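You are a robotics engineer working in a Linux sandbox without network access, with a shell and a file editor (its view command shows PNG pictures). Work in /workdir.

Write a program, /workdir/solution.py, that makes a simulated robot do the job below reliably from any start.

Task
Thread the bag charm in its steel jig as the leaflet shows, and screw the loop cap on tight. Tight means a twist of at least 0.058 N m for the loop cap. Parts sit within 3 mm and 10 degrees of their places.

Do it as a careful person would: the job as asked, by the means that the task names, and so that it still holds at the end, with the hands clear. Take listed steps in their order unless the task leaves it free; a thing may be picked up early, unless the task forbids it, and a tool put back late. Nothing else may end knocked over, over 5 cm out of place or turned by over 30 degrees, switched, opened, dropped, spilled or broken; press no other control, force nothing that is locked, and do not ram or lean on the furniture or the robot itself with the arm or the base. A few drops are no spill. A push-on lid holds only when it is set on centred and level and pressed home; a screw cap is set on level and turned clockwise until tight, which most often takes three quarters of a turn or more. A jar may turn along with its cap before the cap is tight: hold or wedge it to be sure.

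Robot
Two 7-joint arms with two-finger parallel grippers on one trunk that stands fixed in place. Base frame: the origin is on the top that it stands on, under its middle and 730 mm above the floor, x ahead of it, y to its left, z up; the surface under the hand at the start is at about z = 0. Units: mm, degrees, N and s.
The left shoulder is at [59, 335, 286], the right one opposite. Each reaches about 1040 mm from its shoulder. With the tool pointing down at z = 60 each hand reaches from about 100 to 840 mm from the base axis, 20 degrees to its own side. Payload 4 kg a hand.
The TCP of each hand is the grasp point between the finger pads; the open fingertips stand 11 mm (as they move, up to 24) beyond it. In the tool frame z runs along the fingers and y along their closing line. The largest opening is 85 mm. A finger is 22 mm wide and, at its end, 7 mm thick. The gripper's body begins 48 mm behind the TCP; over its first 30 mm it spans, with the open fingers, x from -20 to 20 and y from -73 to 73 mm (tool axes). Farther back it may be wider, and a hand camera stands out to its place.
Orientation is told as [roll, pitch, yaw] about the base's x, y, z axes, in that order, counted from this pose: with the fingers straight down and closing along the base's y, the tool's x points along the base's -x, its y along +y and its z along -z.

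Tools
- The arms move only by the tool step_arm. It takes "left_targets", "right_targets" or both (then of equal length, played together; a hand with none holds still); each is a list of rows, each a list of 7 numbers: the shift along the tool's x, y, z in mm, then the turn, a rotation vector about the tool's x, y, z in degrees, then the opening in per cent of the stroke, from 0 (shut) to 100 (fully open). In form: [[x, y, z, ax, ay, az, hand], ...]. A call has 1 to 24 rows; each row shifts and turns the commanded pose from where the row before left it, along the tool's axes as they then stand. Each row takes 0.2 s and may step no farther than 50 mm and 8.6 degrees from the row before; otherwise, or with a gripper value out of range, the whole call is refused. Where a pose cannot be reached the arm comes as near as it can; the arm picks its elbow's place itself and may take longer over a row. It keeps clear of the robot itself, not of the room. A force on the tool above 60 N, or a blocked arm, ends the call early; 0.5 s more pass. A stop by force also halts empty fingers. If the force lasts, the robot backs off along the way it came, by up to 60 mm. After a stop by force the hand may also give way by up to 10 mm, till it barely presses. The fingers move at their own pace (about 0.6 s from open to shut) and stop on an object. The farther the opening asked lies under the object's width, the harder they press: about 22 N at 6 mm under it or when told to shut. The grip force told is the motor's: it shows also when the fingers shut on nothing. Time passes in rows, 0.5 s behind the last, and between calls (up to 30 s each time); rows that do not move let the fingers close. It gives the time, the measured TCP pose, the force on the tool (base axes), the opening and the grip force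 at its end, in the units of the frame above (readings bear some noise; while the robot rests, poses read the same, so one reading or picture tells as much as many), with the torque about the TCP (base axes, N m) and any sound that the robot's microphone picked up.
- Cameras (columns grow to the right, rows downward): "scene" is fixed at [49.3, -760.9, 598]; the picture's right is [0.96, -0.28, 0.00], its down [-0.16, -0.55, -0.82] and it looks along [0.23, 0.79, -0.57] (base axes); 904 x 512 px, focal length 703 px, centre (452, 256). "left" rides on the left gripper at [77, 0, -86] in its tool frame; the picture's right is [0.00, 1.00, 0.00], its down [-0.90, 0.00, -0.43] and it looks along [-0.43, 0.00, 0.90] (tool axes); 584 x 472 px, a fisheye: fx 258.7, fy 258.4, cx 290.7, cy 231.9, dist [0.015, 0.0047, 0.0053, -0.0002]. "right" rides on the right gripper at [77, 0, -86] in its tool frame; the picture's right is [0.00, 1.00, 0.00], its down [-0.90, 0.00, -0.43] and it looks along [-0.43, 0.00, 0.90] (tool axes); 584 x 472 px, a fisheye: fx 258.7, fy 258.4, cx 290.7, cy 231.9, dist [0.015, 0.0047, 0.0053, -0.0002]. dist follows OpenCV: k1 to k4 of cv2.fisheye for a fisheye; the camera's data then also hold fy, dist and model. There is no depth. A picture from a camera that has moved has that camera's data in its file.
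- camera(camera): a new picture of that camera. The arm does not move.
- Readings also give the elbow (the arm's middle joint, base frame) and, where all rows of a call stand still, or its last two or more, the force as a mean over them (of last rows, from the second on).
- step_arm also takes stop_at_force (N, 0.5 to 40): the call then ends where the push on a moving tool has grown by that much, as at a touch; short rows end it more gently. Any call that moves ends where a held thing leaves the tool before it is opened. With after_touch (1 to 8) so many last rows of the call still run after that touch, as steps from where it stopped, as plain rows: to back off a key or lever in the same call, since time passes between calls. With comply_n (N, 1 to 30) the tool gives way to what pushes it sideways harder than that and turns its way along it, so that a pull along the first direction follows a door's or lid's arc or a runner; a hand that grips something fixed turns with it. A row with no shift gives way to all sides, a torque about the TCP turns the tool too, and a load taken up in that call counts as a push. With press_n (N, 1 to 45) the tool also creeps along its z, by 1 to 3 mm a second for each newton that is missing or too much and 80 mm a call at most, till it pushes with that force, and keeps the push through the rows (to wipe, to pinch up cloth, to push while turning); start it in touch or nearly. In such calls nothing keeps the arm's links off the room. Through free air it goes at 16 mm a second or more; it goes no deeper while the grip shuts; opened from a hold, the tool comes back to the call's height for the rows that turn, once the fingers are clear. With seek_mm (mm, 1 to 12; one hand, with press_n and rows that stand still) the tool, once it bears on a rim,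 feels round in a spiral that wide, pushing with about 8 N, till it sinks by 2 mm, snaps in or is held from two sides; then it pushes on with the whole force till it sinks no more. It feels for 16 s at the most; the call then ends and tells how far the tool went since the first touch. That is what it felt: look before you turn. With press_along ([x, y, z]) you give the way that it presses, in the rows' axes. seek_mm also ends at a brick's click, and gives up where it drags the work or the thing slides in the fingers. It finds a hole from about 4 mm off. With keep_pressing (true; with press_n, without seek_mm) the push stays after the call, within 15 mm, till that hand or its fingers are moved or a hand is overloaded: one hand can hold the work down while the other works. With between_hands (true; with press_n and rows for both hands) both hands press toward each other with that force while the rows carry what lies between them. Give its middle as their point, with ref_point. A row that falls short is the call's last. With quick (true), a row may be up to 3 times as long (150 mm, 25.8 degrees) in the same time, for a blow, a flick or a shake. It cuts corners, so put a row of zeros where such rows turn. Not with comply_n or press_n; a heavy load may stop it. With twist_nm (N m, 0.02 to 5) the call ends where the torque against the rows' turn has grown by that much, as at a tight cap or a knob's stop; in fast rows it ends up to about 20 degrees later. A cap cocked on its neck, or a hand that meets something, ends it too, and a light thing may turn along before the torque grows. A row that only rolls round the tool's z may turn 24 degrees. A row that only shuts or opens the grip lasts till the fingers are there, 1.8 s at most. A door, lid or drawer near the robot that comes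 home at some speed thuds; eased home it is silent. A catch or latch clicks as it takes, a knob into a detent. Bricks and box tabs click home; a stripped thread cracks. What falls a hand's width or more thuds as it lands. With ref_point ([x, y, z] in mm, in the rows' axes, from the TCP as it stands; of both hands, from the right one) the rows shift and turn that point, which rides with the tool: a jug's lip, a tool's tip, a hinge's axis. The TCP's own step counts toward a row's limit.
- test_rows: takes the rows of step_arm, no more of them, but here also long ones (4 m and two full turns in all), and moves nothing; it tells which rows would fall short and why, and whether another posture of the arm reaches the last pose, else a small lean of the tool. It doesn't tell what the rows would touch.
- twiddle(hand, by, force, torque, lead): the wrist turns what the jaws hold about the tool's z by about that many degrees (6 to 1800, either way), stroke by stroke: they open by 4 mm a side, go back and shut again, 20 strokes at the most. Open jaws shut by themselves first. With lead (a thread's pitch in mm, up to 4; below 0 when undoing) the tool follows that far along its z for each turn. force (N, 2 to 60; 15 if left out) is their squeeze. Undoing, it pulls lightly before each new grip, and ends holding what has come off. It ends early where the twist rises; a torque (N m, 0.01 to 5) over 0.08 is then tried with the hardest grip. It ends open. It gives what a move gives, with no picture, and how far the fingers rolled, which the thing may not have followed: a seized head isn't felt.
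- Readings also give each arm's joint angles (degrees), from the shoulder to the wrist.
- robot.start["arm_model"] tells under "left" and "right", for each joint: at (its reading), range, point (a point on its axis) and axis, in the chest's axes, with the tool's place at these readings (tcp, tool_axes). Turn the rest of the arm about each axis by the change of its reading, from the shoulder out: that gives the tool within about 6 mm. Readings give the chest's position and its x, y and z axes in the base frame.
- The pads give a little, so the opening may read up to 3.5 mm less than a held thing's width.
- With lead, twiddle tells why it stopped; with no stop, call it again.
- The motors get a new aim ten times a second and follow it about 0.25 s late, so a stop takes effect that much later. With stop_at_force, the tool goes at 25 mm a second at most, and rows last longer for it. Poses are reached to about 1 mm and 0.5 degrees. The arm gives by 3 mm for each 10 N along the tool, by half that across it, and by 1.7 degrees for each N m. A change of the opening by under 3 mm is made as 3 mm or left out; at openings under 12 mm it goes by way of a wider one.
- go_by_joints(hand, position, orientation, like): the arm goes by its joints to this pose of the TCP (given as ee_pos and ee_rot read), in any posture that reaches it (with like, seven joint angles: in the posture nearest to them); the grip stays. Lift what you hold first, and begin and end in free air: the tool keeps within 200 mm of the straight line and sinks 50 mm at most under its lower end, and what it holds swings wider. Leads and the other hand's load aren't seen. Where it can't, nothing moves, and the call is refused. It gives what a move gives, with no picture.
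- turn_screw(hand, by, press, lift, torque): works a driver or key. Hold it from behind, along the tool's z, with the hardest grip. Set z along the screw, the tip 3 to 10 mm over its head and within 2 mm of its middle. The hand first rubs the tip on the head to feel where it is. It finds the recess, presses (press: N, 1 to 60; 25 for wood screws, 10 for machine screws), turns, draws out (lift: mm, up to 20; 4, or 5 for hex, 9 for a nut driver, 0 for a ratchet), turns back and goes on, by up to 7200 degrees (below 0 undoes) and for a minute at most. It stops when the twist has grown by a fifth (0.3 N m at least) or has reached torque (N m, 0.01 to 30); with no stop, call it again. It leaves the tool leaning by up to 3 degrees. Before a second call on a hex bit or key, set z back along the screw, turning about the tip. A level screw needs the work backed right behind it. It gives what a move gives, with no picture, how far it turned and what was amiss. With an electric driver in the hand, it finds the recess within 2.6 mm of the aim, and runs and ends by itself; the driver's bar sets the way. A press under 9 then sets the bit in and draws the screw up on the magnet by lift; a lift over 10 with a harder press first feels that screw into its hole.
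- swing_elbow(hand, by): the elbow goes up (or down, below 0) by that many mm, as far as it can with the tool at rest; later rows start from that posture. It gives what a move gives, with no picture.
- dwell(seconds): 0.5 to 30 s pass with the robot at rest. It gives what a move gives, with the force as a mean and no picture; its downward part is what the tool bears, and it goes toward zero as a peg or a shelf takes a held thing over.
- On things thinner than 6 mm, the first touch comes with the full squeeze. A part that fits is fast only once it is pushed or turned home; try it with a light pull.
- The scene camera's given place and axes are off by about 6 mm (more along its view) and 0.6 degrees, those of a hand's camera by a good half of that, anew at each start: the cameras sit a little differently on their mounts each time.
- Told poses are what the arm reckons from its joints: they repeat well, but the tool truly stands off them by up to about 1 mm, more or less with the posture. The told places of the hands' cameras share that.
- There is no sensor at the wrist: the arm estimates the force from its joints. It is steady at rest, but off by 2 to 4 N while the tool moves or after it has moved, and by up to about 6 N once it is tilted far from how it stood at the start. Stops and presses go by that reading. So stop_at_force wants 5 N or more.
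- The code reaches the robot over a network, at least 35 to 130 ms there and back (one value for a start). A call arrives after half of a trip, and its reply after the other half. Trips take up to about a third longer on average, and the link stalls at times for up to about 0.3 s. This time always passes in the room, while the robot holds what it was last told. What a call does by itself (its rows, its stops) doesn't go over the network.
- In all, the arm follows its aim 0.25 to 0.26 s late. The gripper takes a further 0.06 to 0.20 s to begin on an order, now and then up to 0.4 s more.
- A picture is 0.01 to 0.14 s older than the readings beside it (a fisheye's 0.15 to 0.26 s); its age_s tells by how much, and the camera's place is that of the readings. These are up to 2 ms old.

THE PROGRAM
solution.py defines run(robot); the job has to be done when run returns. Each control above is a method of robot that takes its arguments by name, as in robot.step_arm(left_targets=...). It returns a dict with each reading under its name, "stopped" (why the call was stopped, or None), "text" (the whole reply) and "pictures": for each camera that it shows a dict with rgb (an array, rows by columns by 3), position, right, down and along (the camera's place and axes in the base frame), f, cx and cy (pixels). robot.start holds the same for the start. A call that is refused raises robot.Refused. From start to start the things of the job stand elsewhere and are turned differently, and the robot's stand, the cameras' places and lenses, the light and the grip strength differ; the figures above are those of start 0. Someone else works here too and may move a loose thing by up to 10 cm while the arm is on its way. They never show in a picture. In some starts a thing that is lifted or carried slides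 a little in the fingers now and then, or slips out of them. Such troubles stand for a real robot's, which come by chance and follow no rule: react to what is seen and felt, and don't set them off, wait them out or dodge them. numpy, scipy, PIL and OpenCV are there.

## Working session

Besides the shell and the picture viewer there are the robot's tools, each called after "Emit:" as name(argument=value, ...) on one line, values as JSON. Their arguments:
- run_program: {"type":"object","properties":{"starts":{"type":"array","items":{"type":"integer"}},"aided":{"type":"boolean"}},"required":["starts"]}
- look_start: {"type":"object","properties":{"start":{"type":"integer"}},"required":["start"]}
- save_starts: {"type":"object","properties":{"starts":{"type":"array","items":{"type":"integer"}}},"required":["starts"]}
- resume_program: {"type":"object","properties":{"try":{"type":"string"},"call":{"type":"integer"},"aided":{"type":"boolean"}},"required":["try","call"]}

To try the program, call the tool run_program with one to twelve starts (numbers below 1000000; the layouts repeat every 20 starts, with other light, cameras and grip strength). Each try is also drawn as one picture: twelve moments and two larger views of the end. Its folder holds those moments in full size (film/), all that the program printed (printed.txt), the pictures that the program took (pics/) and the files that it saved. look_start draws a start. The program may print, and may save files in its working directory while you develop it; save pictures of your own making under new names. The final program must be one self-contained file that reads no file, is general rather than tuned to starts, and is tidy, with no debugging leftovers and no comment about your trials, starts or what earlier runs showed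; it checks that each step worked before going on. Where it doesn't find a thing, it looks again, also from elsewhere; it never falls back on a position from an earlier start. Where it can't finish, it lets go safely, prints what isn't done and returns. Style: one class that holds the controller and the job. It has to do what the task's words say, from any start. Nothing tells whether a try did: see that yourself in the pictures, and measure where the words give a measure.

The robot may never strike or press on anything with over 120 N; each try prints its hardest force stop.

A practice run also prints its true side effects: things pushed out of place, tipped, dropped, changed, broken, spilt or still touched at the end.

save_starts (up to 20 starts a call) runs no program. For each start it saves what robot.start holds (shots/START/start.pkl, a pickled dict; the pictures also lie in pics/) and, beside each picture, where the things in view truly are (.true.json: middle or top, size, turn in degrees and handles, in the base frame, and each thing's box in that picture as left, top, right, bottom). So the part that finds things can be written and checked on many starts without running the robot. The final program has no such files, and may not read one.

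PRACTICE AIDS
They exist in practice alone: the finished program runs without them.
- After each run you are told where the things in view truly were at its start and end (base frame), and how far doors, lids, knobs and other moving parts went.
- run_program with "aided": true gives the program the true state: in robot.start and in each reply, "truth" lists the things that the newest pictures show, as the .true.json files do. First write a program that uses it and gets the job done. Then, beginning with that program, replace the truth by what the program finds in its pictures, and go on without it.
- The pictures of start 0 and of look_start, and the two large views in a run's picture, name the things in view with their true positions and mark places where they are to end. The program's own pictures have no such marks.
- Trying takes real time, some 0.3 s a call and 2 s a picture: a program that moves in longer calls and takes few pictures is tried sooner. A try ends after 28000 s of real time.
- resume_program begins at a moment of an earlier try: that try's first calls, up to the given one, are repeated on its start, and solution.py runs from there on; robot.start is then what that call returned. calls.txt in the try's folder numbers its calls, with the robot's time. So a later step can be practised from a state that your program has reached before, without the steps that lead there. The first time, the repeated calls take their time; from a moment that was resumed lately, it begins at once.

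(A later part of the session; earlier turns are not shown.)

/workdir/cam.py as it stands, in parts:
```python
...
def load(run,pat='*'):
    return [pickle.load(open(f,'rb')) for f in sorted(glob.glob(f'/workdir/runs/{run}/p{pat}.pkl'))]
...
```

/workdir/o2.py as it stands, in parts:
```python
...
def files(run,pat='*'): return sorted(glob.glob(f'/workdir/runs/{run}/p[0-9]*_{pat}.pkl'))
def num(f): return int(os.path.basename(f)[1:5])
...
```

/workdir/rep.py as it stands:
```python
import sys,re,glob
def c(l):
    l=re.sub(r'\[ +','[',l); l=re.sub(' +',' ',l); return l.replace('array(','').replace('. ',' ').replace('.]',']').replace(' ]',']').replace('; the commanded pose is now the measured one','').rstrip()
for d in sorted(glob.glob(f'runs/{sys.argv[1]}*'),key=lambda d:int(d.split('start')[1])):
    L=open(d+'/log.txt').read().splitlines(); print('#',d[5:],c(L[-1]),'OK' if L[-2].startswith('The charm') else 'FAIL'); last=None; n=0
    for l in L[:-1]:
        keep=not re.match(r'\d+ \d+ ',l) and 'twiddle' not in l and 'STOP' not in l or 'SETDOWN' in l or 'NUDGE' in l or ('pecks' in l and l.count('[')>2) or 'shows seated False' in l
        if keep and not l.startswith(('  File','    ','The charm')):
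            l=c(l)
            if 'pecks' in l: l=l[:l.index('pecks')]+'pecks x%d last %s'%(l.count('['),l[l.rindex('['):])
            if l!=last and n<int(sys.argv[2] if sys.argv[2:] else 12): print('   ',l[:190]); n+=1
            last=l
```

Emit:
run_program(starts=[54,61,64,65,67,68,69,70], aided=true)

```text
start 54: the program ran to its end; ended at 3696 s after 1430 calls; force stops 3, the hardest at 60 N; side effects: none; picture: runs/039_start54/film.png
truly, at the start (base frame, mm): charm bar middle [278.0, 166.0, 72.0], turned -90.0 degrees; wooden bead middle [297.0, -93.0, 17.0], turned 140.0 degrees; aluminium cube middle [52.0, 112.0, 7.0], turned 73.0 degrees; copper cube middle [315.0, 53.0, 16.0], turned -158.0 degrees; brass cube middle [311.0, 155.0, 16.0], turned 136.0 degrees; pink bead middle [103.0, -9.0, 14.0], turned -109.0 degrees; teal bead middle [218.0, -55.0, 17.0], turned -130.0 degrees; loop cap middle [337.0, 214.0, 7.0], turned 10.0 degrees; leaflet middle [466.0, 88.0, 133.0], turned -91.0 degrees; beading jig middle [186.0, 41.0, 23.0], turned -90.0 degrees; black work board middle [206.0, 41.0, 12.0], turned -90.0 degrees; white bead middle [206.0, -114.0, 14.0], turned -90.0 degrees; purple bead middle [144.0, -54.0, 17.0], turned -90.0 degrees
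truly, at the end (base frame, mm): charm bar middle [184.0, 41.0, 84.0], turned 90.0 degrees; wooden bead middle [184.0, 42.0, 65.0], turned -157.0 degrees; aluminium cube middle [177.0, 522.0, 7.0], turned -25.0 degrees; copper cube middle [315.0, 53.0, 16.0], turned -158.0 degrees; brass cube middle [311.0, 155.0, 16.0], turned 136.0 degrees; pink bead middle [103.0, -9.0, 14.0], turned -109.0 degrees; teal bead middle [218.0, -55.0, 17.0], turned -130.0 degrees; loop cap middle [331.0, 304.0, 6.0], turned -16.0 degrees; leaflet middle [504.0, 345.0, 133.0], turned -90.0 degrees

start 61: the program ran to its end; ended at 3711 s after 1406 calls; force stops 0; side effects: none; picture: runs/039_start61/film.png
truly, at the start (base frame, mm): charm bar middle [328.0, 116.0, 72.0], turned -90.0 degrees; wooden bead middle [92.0, 93.0, 8.0], turned -48.0 degrees; aluminium cube middle [186.0, 227.0, 7.0], turned 134.0 degrees; copper cube middle [266.0, 168.0, 16.0], turned -124.0 degrees; brass cube middle [92.0, -27.0, 7.0], turned 78.0 degrees; pink bead middle [56.0, -226.0, 5.0], turned 33.0 degrees; teal bead middle [45.0, 117.0, 8.0], turned -112.0 degrees; loop cap middle [292.0, 69.0, 16.0], turned -68.0 degrees; leaflet middle [499.0, -6.0, 133.0], turned -90.0 degrees; beading jig middle [236.0, -9.0, 23.0], turned -90.0 degrees; black work board middle [256.0, -9.0, 12.0], turned -90.0 degrees; purple bead middle [194.0, -104.0, 17.0], turned -90.0 degrees; white bead middle [256.0, -164.0, 14.0], turned -90.0 degrees
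truly, at the end (base frame, mm): charm bar middle [232.0, -8.0, 84.0], turned -92.0 degrees; wooden bead middle [233.0, -8.0, 65.0], turned 64.0 degrees; aluminium cube middle [232.0, -8.0, 80.0], turned 178.0 degrees; copper cube middle [231.0, -8.0, 94.0], turned 178.0 degrees; brass cube middle [231.0, -8.0, 108.0], turned -91.0 degrees; pink bead middle [231.0, -8.0, 120.0], turned -30.0 degrees; teal bead middle [230.0, -8.0, 132.0], turned -113.0 degrees; loop cap middle [229.0, -7.0, 156.0], turned 158.0 degrees

start 64: the program ran to its end; ended at 1111 s after 386 calls; force stops 0; side effects: none; picture: runs/039_start64/film.png
truly, at the start (base frame, mm): charm bar middle [428.0, 116.0, 72.0], turned -90.0 degrees; wooden bead middle [237.0, 174.0, 9.0], turned 36.0 degrees; aluminium cube middle [274.0, -69.0, 16.0], turned 166.0 degrees; copper cube middle [204.0, -92.0, 7.0], turned 75.0 degrees; brass cube middle [233.0, 131.0, 7.0], turned -170.0 degrees; pink bead middle [334.0, 99.0, 14.0], turned -172.0 degrees; teal bead middle [508.0, -173.0, 8.0], turned 96.0 degrees; loop cap middle [384.0, -127.0, 16.0], turned -80.0 degrees; white bead middle [356.0, -164.0, 14.0], turned -90.0 degrees; leaflet middle [622.0, 15.0, 133.0], turned -89.0 degrees; blue cloth middle [451.0, -468.0, 16.0], its own corners [[498.0, -569.0, 5.0], [446.0, -472.0, 1.0], [360.0, -358.0, 1.0], [518.0, -488.0, 1.0]], 26% lying open; beading jig middle [336.0, -9.0, 23.0], turned -90.0 degrees; black work board middle [356.0, -9.0, 12.0], turned -90.0 degrees; purple bead middle [294.0, -104.0, 17.0], turned -90.0 degrees
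truly, at the end (base frame, mm): charm bar middle [336.0, -9.0, 84.0], turned -90.0 degrees; wooden bead middle [336.0, -9.0, 65.0], turned -120.0 degrees; aluminium cube middle [331.0, 22.0, 28.0], turned -91.0 degrees; copper cube middle [206.0, 1.0, 7.0], turned 72.0 degrees; brass cube middle [233.0, 131.0, 7.0], turned -170.0 degrees; pink bead middle [334.0, 99.0, 14.0], turned -172.0 degrees; teal bead middle [508.0, -173.0, 8.0], turned 96.0 degrees; loop cap middle [384.0, -127.0, 16.0], turned -80.0 degrees

start 65: the program ran to its end; ended at 2800 s after 1079 calls; force stops 0; side effects: none; picture: runs/039_start65/film.png
truly, at the start (base frame, mm): charm bar middle [378.0, 166.0, 72.0], turned -90.0 degrees; wooden bead middle [158.0, -22.0, 8.0], turned 124.0 degrees; aluminium cube middle [252.0, 293.0, 7.0], turned 41.0 degrees; copper cube middle [373.0, 43.0, 16.0], turned -136.0 degrees; brass cube middle [385.0, -132.0, 16.0], turned -63.0 degrees; pink bead middle [103.0, 198.0, 5.0], turned 16.0 degrees; teal bead middle [109.0, 61.0, 8.0], turned -22.0 degrees; loop cap middle [205.0, -166.0, 7.0], turned 92.0 degrees; leaflet middle [569.0, 30.0, 133.0], turned -91.0 degrees; beading jig middle [286.0, 41.0, 23.0], turned -90.0 degrees; black work board middle [306.0, 41.0, 12.0], turned -90.0 degrees; white bead middle [306.0, -114.0, 14.0], turned -90.0 degrees; purple bead middle [244.0, -54.0, 17.0], turned -90.0 degrees
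truly, at the end (base frame, mm): charm bar middle [286.0, 41.0, 84.0], turned -90.0 degrees; wooden bead middle [285.0, 41.0, 65.0], turned -134.0 degrees; aluminium cube middle [285.0, 41.0, 80.0], turned -89.0 degrees; copper cube middle [285.0, 40.0, 94.0], turned 1.0 degrees; brass cube middle [286.0, 41.0, 108.0], turned -180.0 degrees; pink bead middle [286.0, 41.0, 120.0], turned -49.0 degrees; teal bead middle [286.0, 41.0, 132.0], turned 133.0 degrees; loop cap middle [286.0, 41.0, 156.0], turned -20.0 degrees

start 67: the program ran to its end; ended at 4128 s after 1483 calls; force stops 0; side effects: none; picture: runs/039_start67/film.png
truly, at the start (base frame, mm): charm bar middle [278.0, 166.0, 72.0], turned -90.0 degrees; wooden bead middle [311.0, -201.0, 8.0], turned 72.0 degrees; aluminium cube middle [81.0, 77.0, 7.0], turned -117.0 degrees; copper cube middle [103.0, -91.0, 16.0], turned 70.0 degrees; brass cube middle [119.0, 42.0, 16.0], turned -58.0 degrees; pink bead middle [132.0, 260.0, 5.0], turned 98.0 degrees; teal bead middle [284.0, -106.0, 17.0], turned -141.0 degrees; loop cap middle [274.0, 74.0, 16.0], turned -1.0 degrees; leaflet middle [451.0, 75.0, 133.0], turned -85.0 degrees; white bead middle [206.0, -114.0, 14.0], turned -90.0 degrees; beading jig middle [186.0, 41.0, 23.0], turned -90.0 degrees; black work board middle [206.0, 41.0, 12.0], turned -90.0 degrees; purple bead middle [144.0, -54.0, 17.0], turned -90.0 degrees
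truly, at the end (base frame, mm): charm bar middle [184.0, 41.0, 84.0], turned -90.0 degrees; wooden bead middle [184.0, 41.0, 65.0], turned 122.0 degrees; aluminium cube middle [183.0, 41.0, 80.0], turned 111.0 degrees; copper cube middle [183.0, 41.0, 94.0], turned -90.0 degrees; brass cube middle [183.0, 42.0, 108.0], turned 180.0 degrees; pink bead middle [182.0, 41.0, 120.0], turned 156.0 degrees; teal bead middle [181.0, 41.0, 132.0], turned -41.0 degrees; loop cap middle [1.0, -319.0, 7.0], turned -33.0 degrees

start 68: the program ran to its end; ended at 5187 s after 2029 calls; force stops 1, the hardest at 60 N; side effects: none; picture: runs/039_start68/film.png
truly, at the start (base frame, mm): charm bar middle [278.0, 166.0, 72.0], turned -90.0 degrees; wooden bead middle [101.0, 51.0, 17.0], turned -49.0 degrees; aluminium cube middle [145.0, 246.0, 7.0], turned 135.0 degrees; copper cube middle [34.0, 92.0, 7.0], turned -156.0 degrees; brass cube middle [161.0, -215.0, 7.0], turned 44.0 degrees; pink bead middle [196.0, 257.0, 5.0], turned -108.0 degrees; teal bead middle [125.0, 159.0, 17.0], turned 103.0 degrees; loop cap middle [64.0, -173.0, 7.0], turned -19.0 degrees; leaflet middle [453.0, 49.0, 133.0], turned -83.0 degrees; beading jig middle [186.0, 41.0, 23.0], turned -90.0 degrees; black work board middle [206.0, 41.0, 12.0], turned -90.0 degrees; white bead middle [206.0, -114.0, 14.0], turned -90.0 degrees; purple bead middle [144.0, -54.0, 17.0], turned -90.0 degrees
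truly, at the end (base frame, mm): charm bar middle [185.0, 41.0, 84.0], turned 89.0 degrees; wooden bead middle [185.0, 41.0, 65.0], turned -80.0 degrees; copper cube middle [185.0, 40.0, 94.0], turned -1.0 degrees; brass cube middle [309.0, -205.0, 7.0], turned -40.0 degrees; pink bead middle [197.0, 257.0, 5.0], turned -108.0 degrees; teal bead middle [125.0, 159.0, 17.0], turned 103.0 degrees; loop cap middle [64.0, -173.0, 7.0], turned -19.0 degrees

start 69: the program ran to its end; ended at 1565 s after 562 calls; force stops 0; side effects: none; picture: runs/039_start69/film.png
truly, at the start (base frame, mm): charm bar middle [278.0, 66.0, 72.0], turned -90.0 degrees; wooden bead middle [246.0, 7.0, 17.0], turned -116.0 degrees; aluminium cube middle [242.0, 126.0, 16.0], turned 134.0 degrees; copper cube middle [175.0, -328.0, 7.0], turned 50.0 degrees; brass cube middle [287.0, -30.0, 16.0], turned -177.0 degrees; pink bead middle [302.0, 200.0, 5.0], turned 175.0 degrees; teal bead middle [325.0, -70.0, 8.0], turned 83.0 degrees; loop cap middle [320.0, -254.0, 7.0], turned 180.0 degrees; leaflet middle [462.0, -101.0, 133.0], turned -86.0 degrees; white bead middle [206.0, -214.0, 14.0], turned -90.0 degrees; beading jig middle [186.0, -59.0, 23.0], turned -90.0 degrees; black work board middle [206.0, -59.0, 12.0], turned -90.0 degrees; purple bead middle [144.0, -154.0, 17.0], turned -90.0 degrees
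truly, at the end (base frame, mm): charm bar middle [186.0, -59.0, 84.0], turned -90.0 degrees; wooden bead middle [186.0, -58.0, 65.0], turned 151.0 degrees; aluminium cube middle [186.0, -59.0, 80.0], turned 179.0 degrees; copper cube middle [187.0, -59.0, 94.0], turned 90.0 degrees; brass cube middle [-59.0, -177.0, 7.0], turned 128.0 degrees; pink bead middle [302.0, 200.0, 5.0], turned 175.0 degrees; teal bead middle [325.0, -70.0, 8.0], turned 83.0 degrees; loop cap middle [320.0, -254.0, 7.0], turned 180.0 degrees

start 70: the program ran to its end; ended at 4468 s after 1575 calls; force stops 0; side effects: none; picture: runs/039_start70/film.png
truly, at the start (base frame, mm): charm bar middle [428.0, 166.0, 72.0], turned -90.0 degrees; wooden bead middle [452.0, 51.0, 17.0], turned 93.0 degrees; aluminium cube middle [215.0, 130.0, 7.0], turned -50.0 degrees; copper cube middle [244.0, -187.0, 7.0], turned -119.0 degrees; brass cube middle [424.0, -119.0, 16.0], turned -55.0 degrees; pink bead middle [414.0, -8.0, 14.0], turned 60.0 degrees; teal bead middle [374.0, 160.0, 17.0], turned -46.0 degrees; loop cap middle [260.0, 194.0, 16.0], turned -17.0 degrees; white bead middle [356.0, -114.0, 14.0], turned -90.0 degrees; leaflet middle [605.0, 47.0, 133.0], turned -97.0 degrees; purple bead middle [294.0, -54.0, 17.0], turned -90.0 degrees; beading jig middle [336.0, 41.0, 23.0], turned -90.0 degrees; black work board middle [356.0, 41.0, 12.0], turned -90.0 degrees
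truly, at the end (base frame, mm): charm bar middle [335.0, 41.0, 84.0], turned -90.0 degrees; wooden bead middle [335.0, 41.0, 65.0], turned 30.0 degrees; aluminium cube middle [335.0, 41.0, 80.0], turned -91.0 degrees; copper cube middle [335.0, 41.0, 94.0], turned 179.0 degrees; brass cube middle [334.0, 41.0, 108.0], turned -87.0 degrees; pink bead middle [334.0, 41.0, 120.0], turned -125.0 degrees; teal bead middle [334.0, 41.0, 132.0], turned -51.0 degrees; loop cap middle [334.0, 41.0, 156.0], turned -35.0 degrees
```

```bash
cd /workdir; python3 rep.py 039 50 | grep -v -E ": placed|HEARD|REFUSED|SLOW|SETDOWN \(" | cut -c1-130
```

```text
# 039_start54 1430 3696 END cpu 411 FAIL
    charm bar: it has shifted in the fingers
    charm bar: it does not stand in its holder
    charm bar: the left arm was stopped on its way (stopped (left hand): the force on the tool passed its limit at 60 N (the readi
    charm bar: the left arm was stopped on its way (stopped (left hand): the arm was blocked (hand on something outside))
    624 1650 NUDGE [254.5 42.1 25.4] ([259., 42., 17]), 'T yaw -90 tilt 96')
    697 1805 pecks x3 last [0.7 0 -10.6]
    728 1866 SETDOWN PLACED [6.4 -32 31] 10
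    841 2184 NUDGE [281.6 179.4 19.1] ([190., 11., 29]), 'T yaw 88 tilt 0')
    959 2505 NUDGE [189.7 11.3 29.8] ([165., 12., 29]), 'T yaw 69 tilt 0')
    wooden bead: the left arm was stopped on its way (stopped (left hand): the arm was blocked (hand on something outside))
    1203 3137 SETDOWN PLACED [-0.6 5.9 185] 2
    Not done: the aluminium cube is nowhere to be seen In place: charm bar, wooden bead.
# 039_start61 1406 3711 END cpu 334 FAIL
    82 196 SETDOWN PLACED [33.1 -24.8 185] 2
    136 362 NUDGE [374.6 -66.4 8.9] ([376., -104., 9]), 'T yaw 17 tilt 114')
    162 428 NUDGE [375.2 -103.5 9.1] ([377., -67., 9]), 'T yaw -2 tilt 114')
    189 493 NUDGE [376.5 -66.4 9] ([379., -30., 9]), 'T yaw -10 tilt 115')
    216 561 NUDGE [378.1 -29.5 9.4] ([379., 7., 9]), 'T yaw -10 tilt 114')
    240 624 NUDGE [378.4 7.3 8.7] ([379., 44., 9]), 'T yaw -10 tilt 115')
    265 692 NUDGE [378.3 44.5 9] ([385., 81., 9]), 'T yaw -91 tilt 114')
    333 811 pecks x6 last [0.4 0.8 -7.7]
    367 895 SETDOWN PLACED [16 -44 185] 2
    483 1211 SETDOWN PLACED [-0.1 30 29] 16
    704 1860 SETDOWN PLACED [23.5 1.8 185] 2
    brass cube: it no longer lies where it was seen
    878 2335 SETDOWN PLACED [-23 5.8 32] 2
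    989 2701 NUDGE [212.7 -2.4 26.4] ([216., -34., 26]), 'T yaw -77 tilt 0')
    1082 2927 SETDOWN PLACED [48.6 15.8 185] 2
    1176 3163 SETDOWN PLACED [39.6 -19.4 19] 6
    1231 3326 NUDGE [275.2 -26.3 18.9] ([268., -35., 22]), 'T yaw -127 tilt 51')
    1253 3375 NUDGE [273.2 -36.5 18.8] ([276., -15., 16]), 'T yaw 36 tilt 90')
    1279 3434 NUDGE [279.5 -19.7 16] ([271., -40., 16]), 'T yaw -169 tilt 90')
    1301 3485 NUDGE [273 -46.2 16] ([273., -37., 16]), 'T yaw -151 tilt 90')
    1326 3551 NUDGE [276.1 -42.4 16] ([266., -71., 16]), 'T yaw -150 tilt 90')
    Not done: enough In place: charm bar, wooden bead, aluminium cube, copper cube, brass cube, pink bead, teal bead, loop cap.
# 039_start64 386 1111 END cpu 101 FAIL
    81 209 SETDOWN PLACED [-22.4 -10 185] 2
    176 477 SETDOWN PLACED [-3.4 30 29] 16
    Not done: the aluminium cube is nowhere to be seen In place: charm bar, wooden bead.
# 039_start65 1078 2800 END cpu 251 FAIL
    wooden bead: the right hand cannot get there
    168 435 SETDOWN PLACED [-15.5 56.9 185] 2
    aluminium cube: it no longer lies where it was seen
    copper cube: the left arm was stopped on its way (stopped (left hand): the held thing left the tool)
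    579 1566 SETDOWN PLACED [40 -29.5 19] 6
    702 1873 SETDOWN PLACED [-12.4 53 22] 2
    758 2034 NUDGE [270.8 91.8 14] ([232., 91., 14]), 'T yaw -5 tilt 0')
    830 2199 SETDOWN PLACED [-1.4 31.5 30.5] 10
    919 2421 NUDGE [210.5 -166.5 7] ([242., -163., 7]), 'T yaw 173 tilt 90')
    943 2470 SETDOWN PLACED [-32.1 97.2 185] 2
    997 2630 NUDGE [252.8 135.7 17.9] ([256., 143., 15]), 'T yaw -177 tilt 113')
    Not done: enough In place: charm bar, wooden bead, aluminium cube, copper cube, brass cube, pink bead, teal bead, loop cap.
# 039_start67 1483 4128 END cpu 476 FAIL
    83 189 SETDOWN PLACED [-42 26.6 21] 6
    179 421 NUDGE [81 77 7] ([69., 117., 7]), 'T yaw -114 tilt 0')
    210 506 SETDOWN PLACED [-34.2 28.2 185] 2
    327 793 SETDOWN PLACED [10.8 11.2 185] 2
    528 1274 SETDOWN PLACED [-7.2 33 32] 2
    638 1576 NUDGE [180.1 71.5 26.9] ([133., 84., 14]), 'T yaw 58 tilt 180')
    698 1715 SETDOWN PLACED [-46.3 -36.9 185] 2
    751 1852 NUDGE [137.3 3.3 18.1] ([101., 114., 17]), 'T yaw -60 tilt 35')
    845 2067 SETDOWN PLACED [13.2 9.2 185] 2
    loop cap: there is no room for the fingers
    935 2332 NUDGE [28.1 -284.3 7] ([26., -287., 7]), 'T yaw -68 tilt 90')
    959 2409 NUDGE [19.7 -289.3 7] ([19., -290., 7]), 'T yaw -64 tilt 90')
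    984 2488 NUDGE [13.2 -292 7] ([10., -295., 7]), 'T yaw -50 tilt 90')
    1008 2570 NUDGE [4.6 -298.7 7] ([5., -310., 7]), 'T yaw -42 tilt 90')
    loop cap: there is no room for the fingers
    1105 2893 NUDGE [0.7 -313.6 7] ([1., -319., 7]), 'T yaw -33 tilt 90')
    loop cap: there is no room for the fingers
    Not done: the loop cap could not be threaded In place: charm bar, wooden bead, aluminium cube, copper cube, brass cube, pink b
# 039_start68 2026 5187 END cpu 549 FAIL
    charm bar: the part has slipped from the fingers
    charm bar: it does not stand in its holder
    275 759 NUDGE [283.7 185.3 20.2] ([276., 208., 13]), 'T yaw -31 tilt 94')
    charm bar: the part has slipped from the fingers
    charm bar: something is in the way of the fingers
    445 1178 pecks x3 last [-0.1 0.3 -10.5]
    481 1261 SETDOWN PLACED [12.7 33.6 185] 2
    wooden bead: there is no place to lay it down
    649 1690 NUDGE [205.1 55.3 31.6] ([214., 11., 30]), 'T yaw -178 tilt 65')
    wooden bead: the part has slipped from the fingers
    wooden bead: there is no place to lay it down
    825 2143 NUDGE [238.8 24.4 19.3] ([242., -36., 18]), 'T yaw 18 tilt 131')
    wooden bead: it has shifted in the fingers
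    aluminium cube: something is in the way of the fingers
    1004 2595 NUDGE [148.4 244.3 7] ([112., 245., 7]), 'T yaw 138 tilt 0')
    aluminium cube: something is in the way of the fingers
    1073 2793 NUDGE [115.1 245.4 7] ([156., 255., 7]), 'T yaw 118 tilt 0')
    1099 2863 SETDOWN PLACED [-1.9 -30 29] 10
    1208 3138 NUDGE [178.2 10.3 28.9] ([203., 3., 28]), 'T yaw -76 tilt 0')
    1324 3433 SETDOWN PLACED [93.1 -33.8 185] 2
    1414 3653 SETDOWN PLACED [31.9 -2 185] 2
    brass cube: the left arm was stopped on its way (stopped (left hand): the held thing left the tool)
    1597 4083 shows seated False col 0.00 [184.9 41.7 107.9] m 0.45 tilt 0 yaw -2 err [-144.1 252.7 100.9] T yaw -86 tilt 0
    1600 4087 shows seated False col 0.00 [181.2 46.5 107.4] m 1.29 tilt 0 yaw -2 err [-147.8 257.5 100.4] T yaw -86 tilt 0
    1603 4092 shows seated False col 0.00 [184.7 37.8 108] m 0.40 tilt 0 yaw -2 err [-144.3 248.8 101] T yaw -86 tilt 0
    brass cube: it is not in its place
    1655 4234 NUDGE [328.6 -211 7] ([294., -222., 7]), 'T yaw -74 tilt 0')
    brass cube: the part has slipped from the fingers
    brass cube: it no longer lies where it was seen
    brass cube: it no longer lies where it was seen
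    1884 4831 NUDGE [290.5 -206 7] ([291., -206., 7]), 'oldT yaw 60 tilt 180')
    1906 4894 NUDGE [273.3 -236.7 7] ([276., -272., 7]), 'T yaw 91 tilt 180')
# 039_start69 562 1565 END cpu 132 FAIL
    84 203 SETDOWN PLACED [-53.7 -7.3 185] 2
    177 435 SETDOWN PLACED [8.6 -50 19] 6
    233 609 NUDGE [187.5 -109.3 16] ([161., -108., 16]), 'T yaw 90 tilt 0')
    copper cube: the left arm was stopped on its way (stopped (left hand): the held thing left the tool)
    428 1118 SETDOWN PLACED [12.6 -69.9 185] 2
    Not done: the brass cube is nowhere to be seen In place: charm bar, wooden bead, aluminium cube, copper cube.
# 039_start70 1574 4468 END cpu 438 FAIL
    82 207 SETDOWN PLACED [22 -14.2 31] 16
    wooden bead: it no longer lies where it was seen
    256 747 NUDGE [356.1 28.3 30.2] ([356., 63., 30]), 'T yaw -35 tilt 82')
    wooden bead: there is no place to lay it down
    329 952 NUDGE [453.9 86.7 18.2] ([414., 95., 18]), 'T yaw -101 tilt 115')
    351 1019 NUDGE [414.2 94.7 18.2] ([501., 61., 9]), 'T yaw 42 tilt 50')
    401 1172 NUDGE [501.3 61.1 9.1] ([494., 22., 8]), 'T yaw -84 tilt 180')
    462 1319 SETDOWN PLACED [29.5 -21.9 185] 2
    aluminium cube: it no longer lies where it was seen
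    aluminium cube: something is in the way of the fingers
    755 2216 NUDGE [416.9 68.5 16] ([409., 35., 16]), 'T yaw -15 tilt 90')
    aluminium cube: something is in the way of the fingers
    870 2583 NUDGE [426.7 40.7 16] ([402., 15., 16]), 'T yaw -46 tilt 90')
    894 2651 NUDGE [402.2 14.9 16] ([428., 37., 16]), 'T yaw -43 tilt 90')
    1023 2980 SETDOWN PLACED [2.2 -30 29] 10
    brass cube: the part has slipped from the fingers
    brass cube: the right arm was stopped on its way (stopped (right hand): the held thing left the tool)
    1311 3798 SETDOWN PLACED [50.8 -33 185] 2
    1399 4030 SETDOWN PLACED [-46.2 -12.2 185] 2
    1492 4259 SETDOWN PLACED [70.2 -20.6 185] 2
    Not done: enough In place: charm bar, wooden bead, aluminium cube, copper cube, brass cube, pink bead, teal bead, loop cap.
```

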